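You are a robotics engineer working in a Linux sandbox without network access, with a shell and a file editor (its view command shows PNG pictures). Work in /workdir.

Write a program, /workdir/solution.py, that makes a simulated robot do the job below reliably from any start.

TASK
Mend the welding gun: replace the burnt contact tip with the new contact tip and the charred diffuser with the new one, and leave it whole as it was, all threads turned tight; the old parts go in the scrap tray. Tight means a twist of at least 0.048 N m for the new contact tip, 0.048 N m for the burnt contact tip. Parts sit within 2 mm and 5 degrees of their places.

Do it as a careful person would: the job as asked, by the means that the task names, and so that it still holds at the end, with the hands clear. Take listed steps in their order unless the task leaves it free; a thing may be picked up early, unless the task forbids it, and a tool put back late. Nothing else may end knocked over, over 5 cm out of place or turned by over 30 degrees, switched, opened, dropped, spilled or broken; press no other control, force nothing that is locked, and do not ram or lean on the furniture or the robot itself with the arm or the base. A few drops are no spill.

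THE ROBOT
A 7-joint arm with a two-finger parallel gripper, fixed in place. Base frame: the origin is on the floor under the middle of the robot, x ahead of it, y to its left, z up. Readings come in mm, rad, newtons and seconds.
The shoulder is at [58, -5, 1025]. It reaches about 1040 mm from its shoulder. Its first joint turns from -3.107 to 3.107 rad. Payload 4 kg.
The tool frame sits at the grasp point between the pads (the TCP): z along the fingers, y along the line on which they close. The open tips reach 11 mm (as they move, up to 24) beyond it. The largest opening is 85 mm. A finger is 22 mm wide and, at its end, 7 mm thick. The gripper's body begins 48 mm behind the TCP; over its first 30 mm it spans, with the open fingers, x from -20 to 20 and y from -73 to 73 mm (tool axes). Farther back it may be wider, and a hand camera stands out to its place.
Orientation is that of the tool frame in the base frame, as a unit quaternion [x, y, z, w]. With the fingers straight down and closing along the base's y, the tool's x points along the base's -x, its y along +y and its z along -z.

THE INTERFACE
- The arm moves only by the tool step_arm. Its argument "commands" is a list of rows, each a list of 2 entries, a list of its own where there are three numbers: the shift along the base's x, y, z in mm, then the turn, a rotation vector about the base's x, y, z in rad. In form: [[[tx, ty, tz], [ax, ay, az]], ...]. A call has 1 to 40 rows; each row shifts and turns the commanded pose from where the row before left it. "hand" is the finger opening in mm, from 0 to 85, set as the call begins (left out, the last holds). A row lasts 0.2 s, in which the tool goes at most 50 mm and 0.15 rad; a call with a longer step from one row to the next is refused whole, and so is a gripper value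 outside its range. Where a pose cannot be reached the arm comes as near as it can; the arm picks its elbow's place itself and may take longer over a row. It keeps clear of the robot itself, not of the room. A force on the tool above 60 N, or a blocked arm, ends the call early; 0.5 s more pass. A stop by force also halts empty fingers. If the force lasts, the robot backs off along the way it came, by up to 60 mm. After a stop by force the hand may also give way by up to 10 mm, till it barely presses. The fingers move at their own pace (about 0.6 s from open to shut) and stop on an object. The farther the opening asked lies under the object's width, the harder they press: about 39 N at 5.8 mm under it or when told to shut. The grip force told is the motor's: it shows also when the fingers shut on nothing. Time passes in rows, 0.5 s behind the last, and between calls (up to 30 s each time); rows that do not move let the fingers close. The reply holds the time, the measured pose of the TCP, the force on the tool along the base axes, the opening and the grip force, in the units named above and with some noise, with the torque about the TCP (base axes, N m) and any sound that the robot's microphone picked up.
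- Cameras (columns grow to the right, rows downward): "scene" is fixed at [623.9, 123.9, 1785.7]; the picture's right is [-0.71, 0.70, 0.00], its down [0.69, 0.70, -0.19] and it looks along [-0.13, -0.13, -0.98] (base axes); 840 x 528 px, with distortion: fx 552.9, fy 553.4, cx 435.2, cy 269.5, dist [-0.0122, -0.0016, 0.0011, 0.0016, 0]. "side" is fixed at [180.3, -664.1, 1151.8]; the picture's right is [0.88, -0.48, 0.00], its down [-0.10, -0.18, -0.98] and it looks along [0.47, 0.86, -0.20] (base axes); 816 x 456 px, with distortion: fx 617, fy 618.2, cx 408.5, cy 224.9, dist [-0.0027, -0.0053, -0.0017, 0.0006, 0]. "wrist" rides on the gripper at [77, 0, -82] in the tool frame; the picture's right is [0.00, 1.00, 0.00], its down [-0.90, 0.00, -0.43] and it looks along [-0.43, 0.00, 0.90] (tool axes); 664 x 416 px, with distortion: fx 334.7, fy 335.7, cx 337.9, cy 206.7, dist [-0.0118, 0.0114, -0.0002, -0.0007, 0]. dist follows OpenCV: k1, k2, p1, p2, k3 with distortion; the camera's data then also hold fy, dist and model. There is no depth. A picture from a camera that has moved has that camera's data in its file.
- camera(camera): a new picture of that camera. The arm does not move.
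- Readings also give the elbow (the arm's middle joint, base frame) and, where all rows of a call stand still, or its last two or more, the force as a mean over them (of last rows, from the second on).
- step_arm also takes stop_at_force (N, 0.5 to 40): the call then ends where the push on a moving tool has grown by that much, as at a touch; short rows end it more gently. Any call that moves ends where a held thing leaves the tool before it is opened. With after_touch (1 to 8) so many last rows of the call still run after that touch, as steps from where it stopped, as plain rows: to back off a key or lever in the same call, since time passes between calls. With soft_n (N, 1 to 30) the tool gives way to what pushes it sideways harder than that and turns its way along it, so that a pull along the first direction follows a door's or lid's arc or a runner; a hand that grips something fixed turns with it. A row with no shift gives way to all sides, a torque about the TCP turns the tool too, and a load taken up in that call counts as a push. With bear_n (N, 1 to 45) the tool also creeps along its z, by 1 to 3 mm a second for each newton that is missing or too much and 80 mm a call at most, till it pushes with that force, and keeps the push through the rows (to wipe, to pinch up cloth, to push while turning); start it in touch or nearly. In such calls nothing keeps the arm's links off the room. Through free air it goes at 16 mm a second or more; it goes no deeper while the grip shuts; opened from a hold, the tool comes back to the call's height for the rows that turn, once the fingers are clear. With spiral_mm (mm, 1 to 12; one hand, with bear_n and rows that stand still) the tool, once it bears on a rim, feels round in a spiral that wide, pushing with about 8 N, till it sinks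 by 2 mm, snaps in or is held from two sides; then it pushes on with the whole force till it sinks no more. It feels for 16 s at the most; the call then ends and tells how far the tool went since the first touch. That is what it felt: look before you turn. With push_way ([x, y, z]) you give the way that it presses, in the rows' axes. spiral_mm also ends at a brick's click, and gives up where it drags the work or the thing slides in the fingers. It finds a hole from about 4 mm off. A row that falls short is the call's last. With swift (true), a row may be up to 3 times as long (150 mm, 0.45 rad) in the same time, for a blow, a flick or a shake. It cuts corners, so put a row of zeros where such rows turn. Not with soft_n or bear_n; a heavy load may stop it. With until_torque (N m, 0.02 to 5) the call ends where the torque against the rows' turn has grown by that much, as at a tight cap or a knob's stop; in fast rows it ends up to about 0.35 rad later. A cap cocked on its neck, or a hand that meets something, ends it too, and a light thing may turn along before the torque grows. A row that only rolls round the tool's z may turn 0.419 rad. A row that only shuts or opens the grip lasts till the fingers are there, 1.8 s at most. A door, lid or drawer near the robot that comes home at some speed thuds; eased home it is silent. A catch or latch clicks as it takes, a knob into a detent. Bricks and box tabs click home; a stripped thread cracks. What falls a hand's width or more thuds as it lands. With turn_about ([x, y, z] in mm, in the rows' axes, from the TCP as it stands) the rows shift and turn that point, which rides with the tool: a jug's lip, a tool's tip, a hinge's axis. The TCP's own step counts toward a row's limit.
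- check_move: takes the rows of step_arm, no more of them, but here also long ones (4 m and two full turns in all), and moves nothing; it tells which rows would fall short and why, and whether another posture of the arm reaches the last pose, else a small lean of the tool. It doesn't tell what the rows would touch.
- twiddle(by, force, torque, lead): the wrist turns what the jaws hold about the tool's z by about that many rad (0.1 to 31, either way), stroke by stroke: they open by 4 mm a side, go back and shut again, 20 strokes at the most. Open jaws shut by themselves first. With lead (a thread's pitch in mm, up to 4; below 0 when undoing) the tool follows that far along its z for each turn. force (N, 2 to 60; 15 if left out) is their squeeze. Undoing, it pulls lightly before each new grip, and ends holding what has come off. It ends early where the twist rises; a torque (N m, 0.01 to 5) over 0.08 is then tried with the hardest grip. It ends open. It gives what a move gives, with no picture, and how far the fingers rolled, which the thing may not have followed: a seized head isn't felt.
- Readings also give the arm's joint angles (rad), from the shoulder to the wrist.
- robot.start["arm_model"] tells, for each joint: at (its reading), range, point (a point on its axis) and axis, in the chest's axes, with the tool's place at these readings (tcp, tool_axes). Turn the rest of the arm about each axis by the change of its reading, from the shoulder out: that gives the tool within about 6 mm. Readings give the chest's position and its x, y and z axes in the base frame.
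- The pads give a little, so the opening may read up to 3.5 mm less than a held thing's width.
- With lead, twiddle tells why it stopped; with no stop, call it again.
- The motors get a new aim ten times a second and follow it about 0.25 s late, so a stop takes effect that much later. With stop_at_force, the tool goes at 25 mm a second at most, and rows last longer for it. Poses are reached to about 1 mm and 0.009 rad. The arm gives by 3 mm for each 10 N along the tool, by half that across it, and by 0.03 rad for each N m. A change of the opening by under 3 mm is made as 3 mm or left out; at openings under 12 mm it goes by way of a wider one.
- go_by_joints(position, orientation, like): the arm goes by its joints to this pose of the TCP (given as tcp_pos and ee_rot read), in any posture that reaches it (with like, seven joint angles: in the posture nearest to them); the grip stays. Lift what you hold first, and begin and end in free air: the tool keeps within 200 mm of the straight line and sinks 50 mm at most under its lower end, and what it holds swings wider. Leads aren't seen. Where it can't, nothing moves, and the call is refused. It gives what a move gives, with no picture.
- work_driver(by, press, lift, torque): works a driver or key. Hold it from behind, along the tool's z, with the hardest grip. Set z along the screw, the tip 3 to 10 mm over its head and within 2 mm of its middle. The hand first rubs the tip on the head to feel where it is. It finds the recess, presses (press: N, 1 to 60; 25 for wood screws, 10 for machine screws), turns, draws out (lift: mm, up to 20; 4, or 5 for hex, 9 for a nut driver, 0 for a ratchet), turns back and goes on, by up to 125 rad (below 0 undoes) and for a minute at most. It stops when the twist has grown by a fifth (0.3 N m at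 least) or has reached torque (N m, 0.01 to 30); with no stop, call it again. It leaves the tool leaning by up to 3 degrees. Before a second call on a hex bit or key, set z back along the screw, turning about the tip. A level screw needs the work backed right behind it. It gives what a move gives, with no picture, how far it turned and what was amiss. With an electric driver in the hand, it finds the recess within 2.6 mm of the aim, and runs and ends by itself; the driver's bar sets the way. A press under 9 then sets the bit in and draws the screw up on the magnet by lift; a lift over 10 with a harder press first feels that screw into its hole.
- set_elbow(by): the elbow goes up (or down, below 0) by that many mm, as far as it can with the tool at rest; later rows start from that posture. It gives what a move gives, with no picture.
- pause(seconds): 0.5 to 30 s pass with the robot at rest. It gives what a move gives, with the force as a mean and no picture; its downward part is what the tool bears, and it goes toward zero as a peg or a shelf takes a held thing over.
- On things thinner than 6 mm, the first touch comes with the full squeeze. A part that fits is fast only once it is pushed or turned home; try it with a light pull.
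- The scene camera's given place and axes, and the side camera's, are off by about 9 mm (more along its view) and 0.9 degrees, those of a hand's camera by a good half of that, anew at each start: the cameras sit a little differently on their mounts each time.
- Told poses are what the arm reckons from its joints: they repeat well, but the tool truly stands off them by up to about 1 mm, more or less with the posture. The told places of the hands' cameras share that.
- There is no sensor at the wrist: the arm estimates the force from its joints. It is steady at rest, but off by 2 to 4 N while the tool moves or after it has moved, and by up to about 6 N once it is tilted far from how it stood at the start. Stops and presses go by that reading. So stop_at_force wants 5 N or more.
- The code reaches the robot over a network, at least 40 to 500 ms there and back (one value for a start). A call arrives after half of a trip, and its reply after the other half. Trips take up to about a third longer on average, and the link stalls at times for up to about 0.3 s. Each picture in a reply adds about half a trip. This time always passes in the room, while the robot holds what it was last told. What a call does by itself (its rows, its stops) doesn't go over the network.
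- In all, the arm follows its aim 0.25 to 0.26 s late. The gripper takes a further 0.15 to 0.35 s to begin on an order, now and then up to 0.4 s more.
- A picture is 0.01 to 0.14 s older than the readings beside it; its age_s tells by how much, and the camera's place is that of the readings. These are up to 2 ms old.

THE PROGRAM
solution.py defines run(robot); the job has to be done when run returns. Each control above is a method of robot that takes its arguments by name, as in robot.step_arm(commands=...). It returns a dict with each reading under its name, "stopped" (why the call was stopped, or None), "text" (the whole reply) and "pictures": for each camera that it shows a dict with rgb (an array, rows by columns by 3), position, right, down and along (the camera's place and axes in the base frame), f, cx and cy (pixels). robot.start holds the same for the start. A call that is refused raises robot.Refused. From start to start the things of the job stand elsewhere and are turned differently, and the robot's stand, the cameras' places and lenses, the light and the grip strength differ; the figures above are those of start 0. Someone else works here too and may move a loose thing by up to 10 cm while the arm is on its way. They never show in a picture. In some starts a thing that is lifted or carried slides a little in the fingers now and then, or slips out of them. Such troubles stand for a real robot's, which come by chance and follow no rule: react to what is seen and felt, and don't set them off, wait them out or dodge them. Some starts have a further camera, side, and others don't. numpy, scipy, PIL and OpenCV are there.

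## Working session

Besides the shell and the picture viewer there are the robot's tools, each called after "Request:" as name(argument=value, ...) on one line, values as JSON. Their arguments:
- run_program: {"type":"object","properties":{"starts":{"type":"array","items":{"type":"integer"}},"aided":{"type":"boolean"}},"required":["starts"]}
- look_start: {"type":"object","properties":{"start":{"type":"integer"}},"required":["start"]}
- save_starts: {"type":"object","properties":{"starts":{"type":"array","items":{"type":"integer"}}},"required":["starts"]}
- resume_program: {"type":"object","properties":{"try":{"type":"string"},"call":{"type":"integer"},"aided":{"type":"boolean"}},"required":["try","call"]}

Start 0 reads:
t: 0.0
tcp_pos: [390.4, -243.0, 1105.5]
ee_rot: [0.0, 1.0, 0.0, 0.0]
force: [0.0, 0.0, 0.0]
torque: [0.0, 0.0, 0.0]
gripper_width: 85.1
grip_force: 0.0
joint angles: [-0.358, 0.232, 0.37, 1.412, -0.084, 1.513, -2.419]
elbow: [150.9, -39.9, 1434.0]
chest position: [0.2, -0.1, 1024.8]
chest axes: [[1.0, -0.0002, 0.0], [0.0002, 1.0, 0.0], [0.0, 0.0, 1.0]]
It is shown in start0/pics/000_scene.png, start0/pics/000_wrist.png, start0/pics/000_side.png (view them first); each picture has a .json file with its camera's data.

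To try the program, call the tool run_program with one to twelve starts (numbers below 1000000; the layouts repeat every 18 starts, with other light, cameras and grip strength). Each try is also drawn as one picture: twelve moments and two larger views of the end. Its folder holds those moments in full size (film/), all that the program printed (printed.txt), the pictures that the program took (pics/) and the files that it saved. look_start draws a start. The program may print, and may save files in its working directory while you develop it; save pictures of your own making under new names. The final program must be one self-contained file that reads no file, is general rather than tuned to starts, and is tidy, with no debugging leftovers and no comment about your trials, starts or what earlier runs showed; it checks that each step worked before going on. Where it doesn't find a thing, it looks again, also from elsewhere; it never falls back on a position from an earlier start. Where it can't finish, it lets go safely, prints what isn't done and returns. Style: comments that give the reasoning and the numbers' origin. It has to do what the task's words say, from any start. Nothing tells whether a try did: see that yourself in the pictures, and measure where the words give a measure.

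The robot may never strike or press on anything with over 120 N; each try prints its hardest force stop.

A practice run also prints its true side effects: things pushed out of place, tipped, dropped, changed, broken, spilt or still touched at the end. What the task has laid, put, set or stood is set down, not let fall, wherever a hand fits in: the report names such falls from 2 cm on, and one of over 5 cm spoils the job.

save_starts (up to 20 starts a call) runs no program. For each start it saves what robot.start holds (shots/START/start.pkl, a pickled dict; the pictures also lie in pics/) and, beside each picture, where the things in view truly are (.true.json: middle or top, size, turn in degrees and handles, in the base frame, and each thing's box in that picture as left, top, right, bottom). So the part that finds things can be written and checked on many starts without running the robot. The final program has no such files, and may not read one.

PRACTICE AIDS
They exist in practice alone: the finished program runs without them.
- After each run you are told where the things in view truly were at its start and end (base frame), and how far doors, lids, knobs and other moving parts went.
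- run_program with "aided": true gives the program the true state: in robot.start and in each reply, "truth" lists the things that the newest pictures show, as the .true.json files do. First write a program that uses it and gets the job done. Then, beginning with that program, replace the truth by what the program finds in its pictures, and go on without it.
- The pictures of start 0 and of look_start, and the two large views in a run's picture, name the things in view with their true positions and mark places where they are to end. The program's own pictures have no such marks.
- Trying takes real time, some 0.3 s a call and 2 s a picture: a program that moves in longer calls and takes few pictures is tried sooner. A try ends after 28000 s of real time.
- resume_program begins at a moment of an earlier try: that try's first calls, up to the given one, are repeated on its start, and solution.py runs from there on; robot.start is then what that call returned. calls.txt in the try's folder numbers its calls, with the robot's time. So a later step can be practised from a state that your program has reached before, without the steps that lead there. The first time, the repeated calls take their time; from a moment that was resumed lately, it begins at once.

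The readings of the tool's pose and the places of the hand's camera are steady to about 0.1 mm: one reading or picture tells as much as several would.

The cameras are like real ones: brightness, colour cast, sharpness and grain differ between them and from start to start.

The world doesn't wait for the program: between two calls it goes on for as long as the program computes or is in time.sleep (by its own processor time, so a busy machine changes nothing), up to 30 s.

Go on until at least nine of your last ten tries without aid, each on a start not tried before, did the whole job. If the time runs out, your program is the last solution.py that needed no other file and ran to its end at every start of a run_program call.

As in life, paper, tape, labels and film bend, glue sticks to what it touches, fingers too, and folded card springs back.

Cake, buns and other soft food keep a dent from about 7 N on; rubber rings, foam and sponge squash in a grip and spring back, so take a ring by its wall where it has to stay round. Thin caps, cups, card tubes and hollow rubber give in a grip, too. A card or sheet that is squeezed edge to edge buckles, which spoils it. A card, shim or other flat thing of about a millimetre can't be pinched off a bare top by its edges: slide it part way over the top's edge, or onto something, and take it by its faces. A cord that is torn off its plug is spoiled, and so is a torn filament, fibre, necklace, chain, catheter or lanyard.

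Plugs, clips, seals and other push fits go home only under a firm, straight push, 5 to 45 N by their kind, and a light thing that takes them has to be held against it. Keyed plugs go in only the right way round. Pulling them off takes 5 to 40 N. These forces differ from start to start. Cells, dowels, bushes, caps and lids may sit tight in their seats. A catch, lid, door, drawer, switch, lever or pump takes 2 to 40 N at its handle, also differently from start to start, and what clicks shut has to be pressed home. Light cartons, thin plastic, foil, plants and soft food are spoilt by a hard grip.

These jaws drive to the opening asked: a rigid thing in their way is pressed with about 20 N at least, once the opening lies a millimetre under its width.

```bash
cd /workdir; ls -laR . | head -50; for f in start0/pics/*.json; do echo $f; cat $f; echo; done; nproc; free -g; python3 -c "import numpy, scipy, cv2, PIL, sys; print(sys.version, numpy.__version__, scipy.__version__, cv2.__version__, PIL.__version__)"
```

```text
.:
total 16
drwxr-xr-x  4 agent agent 4096 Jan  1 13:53 .
drwxr-xr-x 22 root  root  4096 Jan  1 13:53 ..
drwxr-xr-x  2 agent agent 4096 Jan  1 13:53 pics
drwxr-xr-x  3 agent agent 4096 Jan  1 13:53 start0

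./pics:
total 8
drwxr-xr-x 2 agent agent 4096 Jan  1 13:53 .
drwxr-xr-x 4 agent agent 4096 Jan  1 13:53 ..

./start0:
total 12
drwxr-xr-x 3 agent agent 4096 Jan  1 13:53 .
drwxr-xr-x 4 agent agent 4096 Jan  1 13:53 ..
drwxr-xr-x 2 agent agent 4096 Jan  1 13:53 pics

./start0/pics:
total 1408
drwxr-xr-x 2 agent agent   4096 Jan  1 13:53 .
drwxr-xr-x 3 agent agent   4096 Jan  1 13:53 ..
-rw-r--r-- 1 agent agent    274 Jan  1  1970 000_scene.json
-rw-r--r-- 1 agent agent 530306 Jan  1  1970 000_scene.png
-rw-r--r-- 1 agent agent    275 Jan  1  1970 000_side.json
-rw-r--r-- 1 agent agent 545837 Jan  1  1970 000_side.png
-rw-r--r-- 1 agent agent    272 Jan  1  1970 000_wrist.json
-rw-r--r-- 1 agent agent 338606 Jan  1  1970 000_wrist.png
start0/pics/000_scene.json
{"position": [623.9, 123.9, 1785.7], "right": [-0.7101, 0.7041, 0.0], "down": [0.6916, 0.6976, -0.1872], "along": [-0.1318, -0.133, -0.9823], "f": 552.9, "cx": 435.2, "cy": 269.5, "fy": 553.4, "dist": [-0.0122, -0.0016, 0.0011, 0.0016, 0], "model": "radial", "age_s": 0.036}
start0/pics/000_side.json
{"position": [180.3, -664.1, 1151.8], "right": [0.878, -0.4786, 0.0], "down": [-0.0955, -0.1752, -0.9799], "along": [0.469, 0.8604, -0.1996], "f": 617.0, "cx": 408.5, "cy": 224.9, "fy": 618.2, "dist": [-0.0027, -0.0053, -0.0017, 0.0006, 0], "model": "radial", "age_s": 0.017}
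start0/pics/000_wrist.json
{"position": [312.8, -243.1, 1187.4], "right": [0.0004, 1.0, -0.0009], "down": [0.9024, -0.0, 0.4307], "along": [0.4307, -0.001, -0.9024], "f": 334.7, "cx": 337.9, "cy": 206.7, "fy": 335.7, "dist": [-0.0118, 0.0114, -0.0002, -0.0007, 0], "model": "radial", "age_s": 0.037}
2
               total        used        free      shared  buff/cache   available
Mem:               3           0           3           0           0           3
Swap:              0           0           0
3.13.15 (main, Aug  5 2026, 12:25:43) [GCC 15.3.0] 2.3.5 1.16.1 4.12.0 12.3.0
```

View /workdir/start0/pics/000_scene.png

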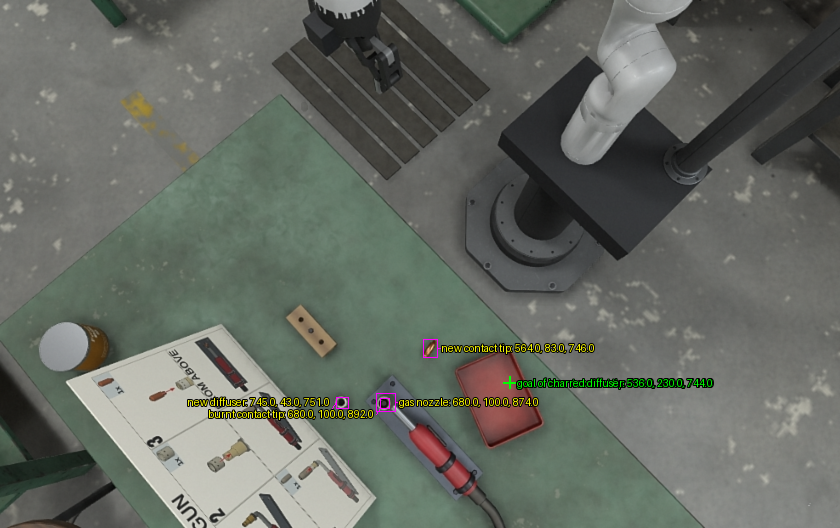

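View /workdir/start0/pics/000_wrist.png

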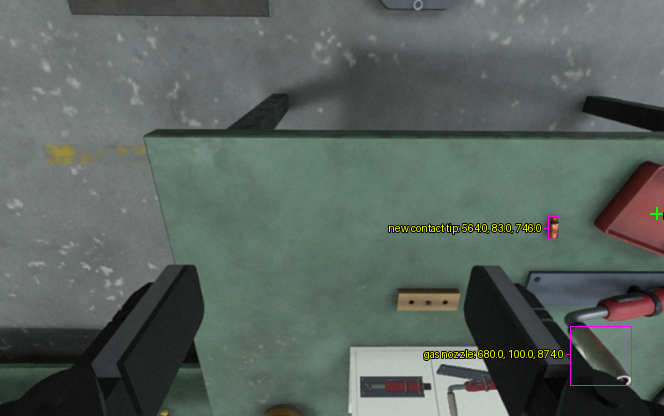

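View /workdir/start0/pics/000_side.png

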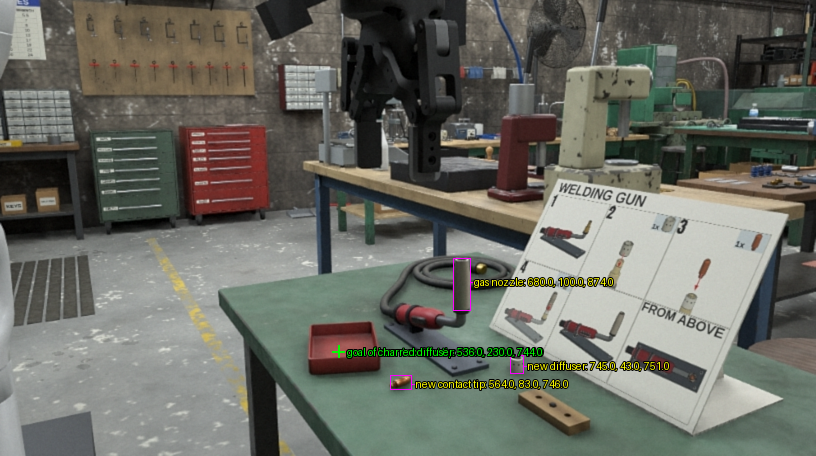

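Request:
save_starts(starts=[0,1,2,3,4,5,6,7,8,9,10,11,12,13,14,15,16,17])

```text
shots/0: start.pkl, pics/000_scene.true.json, pics/000_wrist.true.json, pics/000_side.true.json
shots/1: start.pkl, pics/000_scene.true.json, pics/000_wrist.true.json, pics/000_side.true.json
shots/2: start.pkl, pics/000_scene.true.json, pics/000_wrist.true.json, pics/000_side.true.json
shots/3: start.pkl, pics/000_scene.true.json, pics/000_wrist.true.json, pics/000_side.true.json
shots/4: start.pkl, pics/000_scene.true.json, pics/000_wrist.true.json, pics/000_side.true.json
shots/5: start.pkl, pics/000_scene.true.json, pics/000_wrist.true.json, pics/000_side.true.json
shots/6: start.pkl, pics/000_scene.true.json, pics/000_wrist.true.json, pics/000_side.true.json
shots/7: start.pkl, pics/000_scene.true.json, pics/000_wrist.true.json, pics/000_side.true.json
shots/8: start.pkl, pics/000_scene.true.json, pics/000_wrist.true.json, pics/000_side.true.json
shots/9: start.pkl, pics/000_scene.true.json, pics/000_wrist.true.json, pics/000_side.true.json
shots/10: start.pkl, pics/000_scene.true.json, pics/000_wrist.true.json, pics/000_side.true.json
shots/11: start.pkl, pics/000_scene.true.json, pics/000_wrist.true.json, pics/000_side.true.json
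shots/12: start.pkl, pics/000_scene.true.json, pics/000_wrist.true.json, pics/000_side.true.json
shots/13: start.pkl, pics/000_scene.true.json, pics/000_wrist.true.json, pics/000_side.true.json
shots/14: start.pkl, pics/000_scene.true.json, pics/000_wrist.true.json, pics/000_side.true.json
shots/15: start.pkl, pics/000_scene.true.json, pics/000_wrist.true.json, pics/000_side.true.json
shots/16: start.pkl, pics/000_scene.true.json, pics/000_wrist.true.json, pics/000_side.true.json
shots/17: start.pkl, pics/000_scene.true.json, pics/000_wrist.true.json, pics/000_side.true.json
```

```bash
cd /workdir; ls shots/0 shots/0/pics; for f in shots/0/pics/*.true.json; do echo $f; cat $f; echo; done; python3 -c "
import pickle
s=pickle.load(open('shots/0/start.pkl','rb'))
for k,v in s.items():
    if k=='pictures':
        for c,p in v.items(): print(c,{a:(b.shape if a=='rgb' else b) for a,b in p.items()})
    else: print(k,repr(v))
"
```

```text
shots/0:
pics
start.pkl

shots/0/pics:
000_scene.json
000_scene.png
000_scene.true.json
000_side.json
000_side.png
000_side.true.json
000_wrist.json
000_wrist.png
000_wrist.true.json
shots/0/pics/000_scene.true.json
{"time_s": 0.0, "things": [{"name": "new diffuser", "centre": [745.0, 43.0, 751.0], "size": [19.0, 19.0, 22.0], "yaw": 163.0, "tilt": 0, "foot_top_z": [740.0, 762.0], "box": [336, 397, 348, 408]}, {"name": "new contact tip", "centre": [564.0, 83.0, 746.0], "size": [12.0, 12.0, 36.0], "yaw": -168.0, "tilt": 90, "foot_top_z": [740.0, 752.0], "box": [423, 339, 437, 357]}, {"name": "gas nozzle", "centre": [680.0, 100.0, 874.0], "size": [25.0, 25.0, 76.0], "yaw": -90.0, "tilt": 0, "foot_top_z": [836.0, 912.0], "box": [376, 393, 395, 411]}, {"name": "burnt contact tip", "centre": [680.0, 100.0, 892.0], "size": [12.0, 12.0, 36.0], "yaw":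 -90.0, "tilt": 0, "foot_top_z": [874.0, 910.0], "box": [380, 398, 389, 408]}, {"name": "scrap tray", "top": [536.0, 230.0, 744.0], "size": [140.0, 100.0], "yaw": -111.0}]}
shots/0/pics/000_side.true.json
{"time_s": 0.0, "things": [{"name": "new diffuser", "centre": [745.0, 43.0, 751.0], "size": [19.0, 19.0, 22.0], "yaw": 163.0, "tilt": 0, "foot_top_z": [740.0, 762.0], "box": [510, 355, 523, 373]}, {"name": "new contact tip", "centre": [564.0, 83.0, 746.0], "size": [12.0, 12.0, 36.0], "yaw": -168.0, "tilt": 90, "foot_top_z": [740.0, 752.0], "box": [390, 375, 411, 389]}, {"name": "gas nozzle", "centre": [680.0, 100.0, 874.0], "size": [25.0, 25.0, 76.0], "yaw": -90.0, "tilt": 0, "foot_top_z": [836.0, 912.0], "box": [453, 258, 470, 310]}, {"name": "burnt contact tip", "centre": [680.0, 100.0, 892.0], "size": [12.0, 12.0, 36.0], "yaw": -90.0, "tilt": 0, "foot_top_z": [874.0, 910.0]}, {"name": "scrap tray", "top": [536.0, 230.0, 744.0], "size": [140.0, 100.0], "yaw": -111.0}]}
shots/0/pics/000_wrist.true.json
{"time_s": 0.0, "things": [{"name": "new diffuser", "centre": [745.0, 43.0, 751.0], "size": [19.0, 19.0, 22.0], "yaw": 163.0, "tilt": 0, "foot_top_z": [740.0, 762.0]}, {"name": "new contact tip", "centre": [564.0, 83.0, 746.0], "size": [12.0, 12.0, 36.0], "yaw": -168.0, "tilt": 90, "foot_top_z": [740.0, 752.0], "box": [548, 216, 559, 239]}, {"name": "gas nozzle", "centre": [680.0, 100.0, 874.0], "size": [25.0, 25.0, 76.0], "yaw": -90.0, "tilt": 0, "foot_top_z": [836.0, 912.0], "box": [570, 326, 631, 385]}, {"name": "burnt contact tip", "centre": [680.0, 100.0, 892.0], "size": [12.0, 12.0, 36.0], "yaw": -90.0, "tilt": 0, "foot_top_z": [874.0, 910.0]}, {"name": "scrap tray", "top": [536.0, 230.0, 744.0], "size": [140.0, 100.0], "yaw": -111.0}]}
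stopped None
text 't: 0.0\ntcp_pos: [390.4, -243.0, 1105.5]\nee_rot: [0.0, 1.0, 0.0, 0.0]\nforce: [0.0, 0.0, 0.0]\ntorque: [0.0, 0.0, 0.0]\ngripper_width: 85.1\ngrip_force: 0.0\njoint angles: [-0.358, 0.232, 0.37, 1.412, -0.084, 1.513, -2.419]\nelbow: [150.9, -39.9, 1434.0]\nchest position: [0.2, -0.1, 1024.8]\nchest axes: [[1.0, -0.0002, 0.0], [0.0002, 1.0, 0.0], [0.0, 0.0, 1.0]]'
t 0.0
tcp_pos [390.4, -243.0, 1105.5]
ee_rot [0.0, 1.0, 0.0, 0.0]
force [0.0, 0.0, 0.0]
torque [0.0, 0.0, 0.0]
gripper_width 85.1
grip_force 0.0
joint angles [-0.358, 0.232, 0.37, 1.412, -0.084, 1.513, -2.419]
elbow [150.9, -39.9, 1434.0]
chest position [0.2, -0.1, 1024.8]
chest axes [[1.0, -0.0002, 0.0], [0.0002, 1.0, 0.0], [0.0, 0.0, 1.0]]
scene {'position': array([ 623.9,  123.9, 1785.7]), 'right': array([-0.7101,  0.7041,  0.    ]), 'down': array([ 0.6916,  0.6976, -0.1872]), 'along': array([-0.1318, -0.133 , -0.9823]), 'f': 552.9, 'cx': 435.2, 'cy': 269.5, 'fy': 553.4, 'dist': array([-0.0122, -0.0016,  0.0011,  0.0016,  0.    ]), 'model': 'radial', 'age_s': 0.036, 'rgb': (528, 840, 3)}
wrist {'position': array([ 312.8, -243.1, 1187.4]), 'right': array([ 4.e-04,  1.e+00, -9.e-04]), 'down': array([ 0.9024, -0.    ,  0.4307]), 'along': array([ 0.4307, -0.001 , -0.9024]), 'f': 334.7, 'cx': 337.9, 'cy': 206.7, 'fy': 335.7, 'dist': array([-0.0118,  0.0114, -0.0002, -0.0007,  0.    ]), 'model': 'radial', 'age_s': 0.037, 'rgb': (416, 664, 3)}
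side {'position': array([ 180.3, -664.1, 1151.8]), 'right': array([ 0.878 , -0.4786,  0.    ]), 'down': array([-0.0955, -0.1752, -0.9799]), 'along': array([ 0.469 ,  0.8604, -0.1996]), 'f': 617.0, 'cx': 408.5, 'cy': 224.9, 'fy': 618.2, 'dist': array([-0.0027, -0.0053, -0.0017,  0.0006,  0.    ]), 'model': 'radial', 'age_s': 0.017, 'rgb': (456, 816, 3)}
arm_model {'at': [-0.35727, 0.2323, 0.37071, 1.41197, -0.08378, 1.51268, -2.4185], 'range': [[-3.05433, 3.05433], [-2.19911, 2.19911], [-3.05433, 3.05433], [0.03491, 2.53073], [-3.05433, 3.05433], [-2.04204, 2.04204], [-3.05433, 3.05433]], 'point': [[60.0, 0.0, -128.4], [58.1, -5.0, 0.0], [101.3, -27.9, 204.7], [150.8, -40.1, 408.9], [310.9, -173.1, 396.3], [390.3, -243.0, 390.2], [390.4, -242.9, 222.7]], 'axis': [[0.0, 0.0, 1.0], [0.3497, 0.9369, 0.0], [-0.2156, 0.0805, -0.9732], [0.6562, 0.7499, -0.0834], [-0.7481, 0.6611, 0.0579], [0.6622, 0.7493, 0.0001], [-0.0001, 0.0, 1.0]], 'slides': [False, False, False, False, False, False, False], 'tcp': [390.4, -242.9, 80.7], 'tool_axes': [[-1.0, 0.0006, -0.0001], [0.0006, 1.0, 0.0], [0.0001, 0.0, -1.0]]}
```

```bash
cd /workdir; python3 -c "
import json,pickle,glob
for i in range(18):
    s=pickle.load(open(f'shots/{i}/start.pkl','rb'))
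    th={}
    for f in glob.glob(f'shots/{i}/pics/*.true.json'):
        for t in json.load(open(f))['things']: th[t['name']]=t
    print(i,s['tcp_pos'],s['ee_rot'],s['chest position'],list(s['pictures']),[p['rgb'].shape for p in s['pictures'].values()], s['pictures']['scene']['position'])
    for n,t in th.items(): print('    ',n,t.get('centre',t.get('top')),t['size'],t['yaw'],t.get('tilt'),t.get('foot_top_z'))
"
```

```text
0 [390.4, -243.0, 1105.5] [0.0, 1.0, 0.0, 0.0] [0.2, -0.1, 1024.8] ['scene', 'wrist', 'side'] [(528, 840, 3), (416, 664, 3), (456, 816, 3)] [ 623.9  123.9 1785.7]
     new diffuser [745.0, 43.0, 751.0] [19.0, 19.0, 22.0] 163.0 0 [740.0, 762.0]
     new contact tip [564.0, 83.0, 746.0] [12.0, 12.0, 36.0] -168.0 90 [740.0, 752.0]
     gas nozzle [680.0, 100.0, 874.0] [25.0, 25.0, 76.0] -90.0 0 [836.0, 912.0]
     burnt contact tip [680.0, 100.0, 892.0] [12.0, 12.0, 36.0] -90.0 0 [874.0, 910.0]
     scrap tray [536.0, 230.0, 744.0] [140.0, 100.0] -111.0 None None
1 [422.5, 180.5, 1099.4] [0.0, 1.0, 0.0, -0.001] [-0.1, 0.1, 1024.8] ['scene', 'wrist', 'side'] [(528, 840, 3), (416, 664, 3), (456, 816, 3)] [ 621.2  188.1 1787.1]
     new diffuser [469.0, 187.0, 751.0] [19.0, 19.0, 22.0] -17.0 0 [740.0, 762.0]
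     new contact tip [563.0, -20.0, 746.0] [12.0, 12.0, 36.0] 77.0 90 [740.0, 752.0]
     gas nozzle [630.0, 150.0, 874.0] [25.0, 25.0, 76.0] -90.0 0 [836.0, 912.0]
     burnt contact tip [630.0, 150.0, 892.0] [12.0, 12.0, 36.0] -90.0 0 [874.0, 910.0]
     scrap tray [473.0, 341.0, 754.0] [150.0, 110.0, 28.0] -82.0 0 [740.0, 768.0]
2 [459.2, 290.8, 1104.9] [0.001, 1.0, 0.0, 0.0] [0.0, 0.0, 1024.8] ['scene', 'wrist', 'side'] [(528, 840, 3), (416, 664, 3), (456, 816, 3)] [ 255.8  -46.4 1721.9]
     new diffuser [578.0, 32.0, 751.0] [19.0, 19.0, 22.0] -156.0 0 [740.0, 762.0]
     new contact tip [424.0, 119.0, 746.0] [12.0, 12.0, 36.0] -176.0 90 [740.0, 752.0]
     gas nozzle [530.0, 100.0, 874.0] [25.0, 25.0, 76.0] -90.0 0 [836.0, 912.0]
     burnt contact tip [530.0, 100.0, 892.0] [12.0, 12.0, 36.0] -90.0 0 [874.0, 910.0]
     scrap tray [391.0, 339.0, 754.0] [150.0, 110.0, 28.0] -80.0 0 [740.0, 768.0]
3 [375.4, 30.1, 1133.4] [0.0, 1.0, 0.0, 0.001] [0.0, -0.1, 1024.8] ['scene', 'wrist', 'side'] [(528, 840, 3), (416, 664, 3), (456, 816, 3)] [ 345.4  -60.7 1744.7]
     new diffuser [618.0, -77.0, 751.0] [19.0, 19.0, 22.0] -88.0 0 [740.0, 762.0]
     new contact tip [545.0, -10.0, 746.0] [12.0, 12.0, 36.0] -74.0 90 [740.0, 752.0]
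     gas nozzle [680.0, 200.0, 874.0] [25.0, 25.0, 76.0] -90.0 0 [836.0, 912.0]
     burnt contact tip [680.0, 200.0, 892.0] [12.0, 12.0, 36.0] -90.0 0 [874.0, 910.0]
     scrap tray [564.0, 454.0, 744.0] [140.0, 100.0] -118.0 None None
4 [345.3, 147.2, 1164.0] [0.0, 1.0, -0.001, -0.001] [-0.1, -0.0, 1024.8] ['scene', 'wrist', 'side'] [(528, 840, 3), (416, 664, 3), (456, 816, 3)] [ 289.9  308.6 1801.5]
     new diffuser [585.0, 191.0, 751.0] [19.0, 19.0, 22.0] -30.0 0 [740.0, 762.0]
     new contact tip [722.0, 109.0, 746.0] [12.0, 12.0, 36.0] -97.0 90 [740.0, 752.0]
     gas nozzle [680.0, 200.0, 874.0] [25.0, 25.0, 76.0] -90.0 0 [836.0, 912.0]
     burnt contact tip [680.0, 200.0, 892.0] [12.0, 12.0, 36.0] -90.0 0 [874.0, 910.0]
     scrap tray [549.0, 457.0, 744.0] [140.0, 100.0] -70.0 None None
5 [416.3, 263.2, 1088.1] [0.0, 1.0, 0.0, 0.0] [0.2, 0.1, 1024.9] ['scene', 'wrist', 'side'] [(528, 840, 3), (416, 664, 3), (456, 816, 3)] [ 352.1  419.9 1801.9]
     new diffuser [588.0, 121.0, 751.0] [19.0, 19.0, 22.0] -69.0 0 [740.0, 762.0]
     new contact tip [559.0, 261.0, 746.0] [12.0, 12.0, 36.0] 158.0 90 [740.0, 752.0]
     gas nozzle [630.0, 200.0, 874.0] [25.0, 25.0, 76.0] -90.0 0 [836.0, 912.0]
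     burnt contact tip [630.0, 200.0, 892.0] [12.0, 12.0, 36.0] -90.0 0 [874.0, 910.0]
     scrap tray [481.0, 454.0, 754.0] [150.0, 110.0, 28.0] -94.0 0 [740.0, 768.0]
6 [381.4, -256.9, 1164.8] [0.0, 1.0, 0.0, 0.0] [0.1, 0.0, 1024.8] ['scene', 'wrist', 'side'] [(528, 840, 3), (416, 664, 3), (456, 816, 3)] [ 183.6  -33.9 1766.6]
     new diffuser [640.0, -186.0, 751.0] [19.0, 19.0, 22.0] 20.0 0 [740.0, 762.0]
     new contact tip [678.0, -111.0, 746.0] [12.0, 12.0, 36.0] -70.0 90 [740.0, 752.0]
     gas nozzle [580.0, 50.0, 874.0] [25.0, 25.0, 76.0] -90.0 0 [836.0, 912.0]
     burnt contact tip [580.0, 50.0, 892.0] [12.0, 12.0, 36.0] -90.0 0 [874.0, 910.0]
     scrap tray [446.0, 172.0, 744.0] [140.0, 100.0] -70.0 None None
7 [368.3, -76.8, 1192.0] [0.0, 1.0, 0.0, 0.0] [0.1, -0.0, 1025.0] ['scene', 'wrist', 'side'] [(528, 840, 3), (416, 664, 3), (456, 816, 3)] [ 327.3   -9.7 1798.1]
     new diffuser [604.0, 110.0, 751.0] [19.0, 19.0, 22.0] -149.0 0 [740.0, 762.0]
     new contact tip [669.0, 8.0, 746.0] [12.0, 12.0, 36.0] 93.0 90 [740.0, 752.0]
     gas nozzle [530.0, 50.0, 874.0] [25.0, 25.0, 76.0] -90.0 0 [836.0, 912.0]
     burnt contact tip [530.0, 50.0, 892.0] [12.0, 12.0, 36.0] -90.0 0 [874.0, 910.0]
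     scrap tray [388.0, 257.0, 744.0] [140.0, 100.0] -102.0 None None
8 [414.5, 301.7, 1108.1] [0.0, 1.0, 0.001, 0.001] [0.1, 0.2, 1024.8] ['scene', 'wrist', 'side'] [(528, 840, 3), (416, 664, 3), (456, 816, 3)] [ 579.1  289.3 1801.2]
     new diffuser [566.0, 145.0, 751.0] [19.0, 19.0, 22.0] 140.0 0 [740.0, 762.0]
     new contact tip [495.0, 184.0, 746.0] [12.0, 12.0, 36.0] 39.0 90 [740.0, 752.0]
     gas nozzle [580.0, 250.0, 874.0] [25.0, 25.0, 76.0] -90.0 0 [836.0, 912.0]
     burnt contact tip [580.0, 250.0, 892.0] [12.0, 12.0, 36.0] -90.0 0 [874.0, 910.0]
     charred diffuser [580.0, 250.0, 869.0] [19.0, 19.0, 22.0] -90.0 0 [858.0, 880.0]
     scrap tray [450.0, 336.0, 754.0] [150.0, 110.0, 28.0] -77.0 0 [740.0, 768.0]
9 [403.7, -218.8, 1155.2] [0.0, 1.0, 0.001, 0.0] [0.0, 0.1, 1024.8] ['scene', 'wrist', 'side'] [(528, 840, 3), (416, 664, 3), (456, 816, 3)] [ 333.8  190.1 1797. ]
     new diffuser [542.0, 8.0, 751.0] [19.0, 19.0, 22.0] 83.0 0 [740.0, 762.0]
     new contact tip [603.0, -33.0, 746.0] [12.0, 12.0, 36.0] -169.0 90 [740.0, 752.0]
     gas nozzle [630.0, 50.0, 874.0] [25.0, 25.0, 76.0] -90.0 0 [836.0, 912.0]
     burnt contact tip [630.0, 50.0, 892.0] [12.0, 12.0, 36.0] -90.0 0 [874.0, 910.0]
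     scrap tray [488.0, 306.0, 744.0] [140.0, 100.0] -107.0 None None
10 [247.2, 283.8, 1114.9] [0.0, 1.0, 0.0, -0.001] [0.1, 0.0, 1024.8] ['scene', 'wrist', 'side'] [(528, 840, 3), (416, 664, 3), (456, 816, 3)] [ 354.6  224.2 1779.2]
     new diffuser [476.0, -66.0, 751.0] [19.0, 19.0, 22.0] 162.0 0 [740.0, 762.0]
     new contact tip [607.0, 18.0, 746.0] [12.0, 12.0, 36.0] -7.0 90 [740.0, 752.0]
     gas nozzle [680.0, 150.0, 874.0] [25.0, 25.0, 76.0] -90.0 0 [836.0, 912.0]
     burnt contact tip [680.0, 150.0, 892.0] [12.0, 12.0, 36.0] -90.0 0 [874.0, 910.0]
     scrap tray [536.0, 376.0, 744.0] [140.0, 100.0] -71.0 None None
11 [386.4, 249.5, 1115.5] [0.0, 1.0, 0.0, 0.0] [0.1, -0.1, 1024.8] ['scene', 'wrist', 'side'] [(528, 840, 3), (416, 664, 3), (456, 816, 3)] [ 272.9  -35.2 1792.2]
     new diffuser [753.0, -14.0, 751.0] [19.0, 19.0, 22.0] -159.0 0 [740.0, 762.0]
     new contact tip [533.0, 94.0, 746.0] [12.0, 12.0, 36.0] -5.0 90 [738.0, 755.0]
     gas nozzle [630.0, 50.0, 874.0] [25.0, 25.0, 76.0] -90.0 0 [836.0, 912.0]
     burnt contact tip [630.0, 50.0, 892.0] [12.0, 12.0, 36.0] -90.0 0 [874.0, 910.0]
     scrap tray [483.0, 308.0, 754.0] [150.0, 110.0, 28.0] -69.0 0 [740.0, 768.0]
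12 [348.0, 232.2, 1169.4] [0.001, 1.0, -0.002, -0.001] [-0.3, 0.0, 1024.8] ['scene', 'wrist', 'side'] [(528, 840, 3), (416, 664, 3), (456, 816, 3)] [ 345.9  465.4 2078.3]
     new diffuser [761.0, 10.0, 751.0] [19.0, 19.0, 22.0] -59.0 0 [740.0, 762.0]
     new contact tip [602.0, -111.0, 746.0] [12.0, 12.0, 36.0] 87.0 90 [740.0, 752.0]
     gas nozzle [680.0, 150.0, 874.0] [25.0, 25.0, 76.0] -90.0 0 [836.0, 912.0]
     burnt contact tip [680.0, 150.0, 892.0] [12.0, 12.0, 36.0] -90.0 0 [874.0, 910.0]
     scrap tray [573.0, 365.0, 744.0] [140.0, 100.0] -123.0 None None
13 [364.0, 96.6, 1158.2] [0.001, 1.0, 0.002, 0.0] [0.1, -0.1, 1024.8] ['scene', 'wrist', 'side'] [(528, 840, 3), (416, 664, 3), (456, 816, 3)] [ 296.9  404.4 1767.2]
     new diffuser [528.0, 148.0, 751.0] [19.0, 19.0, 22.0] 56.0 0 [740.0, 762.0]
     new contact tip [769.0, -55.0, 746.0] [12.0, 12.0, 36.0] -116.0 90 [740.0, 752.0]
     gas nozzle [630.0, 50.0, 874.0] [25.0, 25.0, 76.0] -90.0 0 [836.0, 912.0]
     burnt contact tip [630.0, 50.0, 892.0] [12.0, 12.0, 36.0] -90.0 0 [874.0, 910.0]
     scrap tray [479.0, 304.0, 744.0] [140.0, 100.0] -108.0 None None
14 [366.2, 86.4, 1168.0] [0.0, 1.0, 0.0, 0.0] [0.1, -0.0, 1024.9] ['scene', 'wrist', 'side'] [(528, 840, 3), (416, 664, 3), (456, 816, 3)] [ 286.1  -35.9 1767.5]
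     new diffuser [636.0, -198.0, 751.0] [19.0, 19.0, 22.0] -133.0 0 [740.0, 762.0]
     new contact tip [470.0, -39.0, 746.0] [12.0, 12.0, 36.0] -18.0 90 [740.0, 752.0]
     gas nozzle [580.0, 50.0, 874.0] [25.0, 25.0, 76.0] -90.0 0 [836.0, 912.0]
     burnt contact tip [580.0, 50.0, 892.0] [12.0, 12.0, 36.0] -90.0 0 [874.0, 910.0]
     scrap tray [465.0, 211.0, 754.0] [150.0, 110.0, 28.0] -105.0 0 [740.0, 768.0]
15 [273.9, 258.2, 1185.0] [0.0, 1.0, 0.0, 0.0] [-0.0, -0.1, 1024.8] ['scene', 'wrist', 'side'] [(528, 840, 3), (416, 664, 3), (456, 816, 3)] [ 340.6  229.2 1784.9]
     new diffuser [526.0, -38.0, 751.0] [19.0, 19.0, 22.0] -9.0 0 [740.0, 762.0]
     new contact tip [458.0, 129.0, 746.0] [12.0, 12.0, 36.0] 18.0 90 [740.0, 752.0]
     gas nozzle [580.0, 150.0, 874.0] [25.0, 25.0, 76.0] -90.0 0 [836.0, 912.0]
     burnt contact tip [580.0, 150.0, 892.0] [12.0, 12.0, 36.0] -90.0 0 [874.0, 910.0]
     scrap tray [432.0, 285.0, 744.0] [140.0, 100.0] -67.0 None None
16 [371.4, 61.6, 1165.9] [0.001, 1.0, 0.0, 0.001] [0.2, 0.0, 1024.9] ['scene', 'wrist', 'side'] [(528, 840, 3), (416, 664, 3), (456, 816, 3)] [ 132.4  105.5 2146.9]
     new diffuser [670.0, 158.0, 751.0] [19.0, 19.0, 22.0] -145.0 0 [740.0, 762.0]
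     new contact tip [630.0, -162.0, 746.0] [12.0, 12.0, 36.0] 169.0 90 [740.0, 752.0]
     gas nozzle [580.0, 150.0, 874.0] [25.0, 25.0, 76.0] -90.0 0 [836.0, 912.0]
     burnt contact tip [580.0, 150.0, 892.0] [12.0, 12.0, 36.0] -90.0 0 [874.0, 910.0]
     scrap tray [474.0, 418.0, 744.0] [140.0, 100.0] -54.0 None None
17 [517.5, 165.8, 1090.8] [0.0, 1.0, 0.0, 0.001] [-0.2, 0.0, 1024.7] ['scene', 'wrist', 'side'] [(528, 840, 3), (416, 664, 3), (456, 816, 3)] [ 512.9  504.2 1722.2]
     new diffuser [548.0, 86.0, 751.0] [19.0, 19.0, 22.0] 9.0 0 [740.0, 762.0]
     new contact tip [626.0, 142.0, 746.0] [12.0, 12.0, 36.0] 176.0 90 [738.0, 754.0]
     gas nozzle [680.0, 150.0, 874.0] [25.0, 25.0, 76.0] -90.0 0 [836.0, 912.0]
     burnt contact tip [680.0, 150.0, 892.0] [12.0, 12.0, 36.0] -90.0 0 [874.0, 910.0]
     scrap tray [563.0, 351.0, 754.0] [150.0, 110.0, 28.0] -83.0 0 [740.0, 768.0]
```

```bash
cd /workdir; mkdir -p v; python3 -c "
import cv2,numpy as np
for k in range(3):
    ims=[cv2.resize(cv2.imread(f'shots/{i}/pics/000_scene.png'),(840,528)) for i in range(6*k,6*k+6)]
    cv2.imwrite(f'v/scene{k}.png',np.vstack([np.hstack(ims[j:j+2]) for j in (0,2,4)]))
"
```

```text
(no output)
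```

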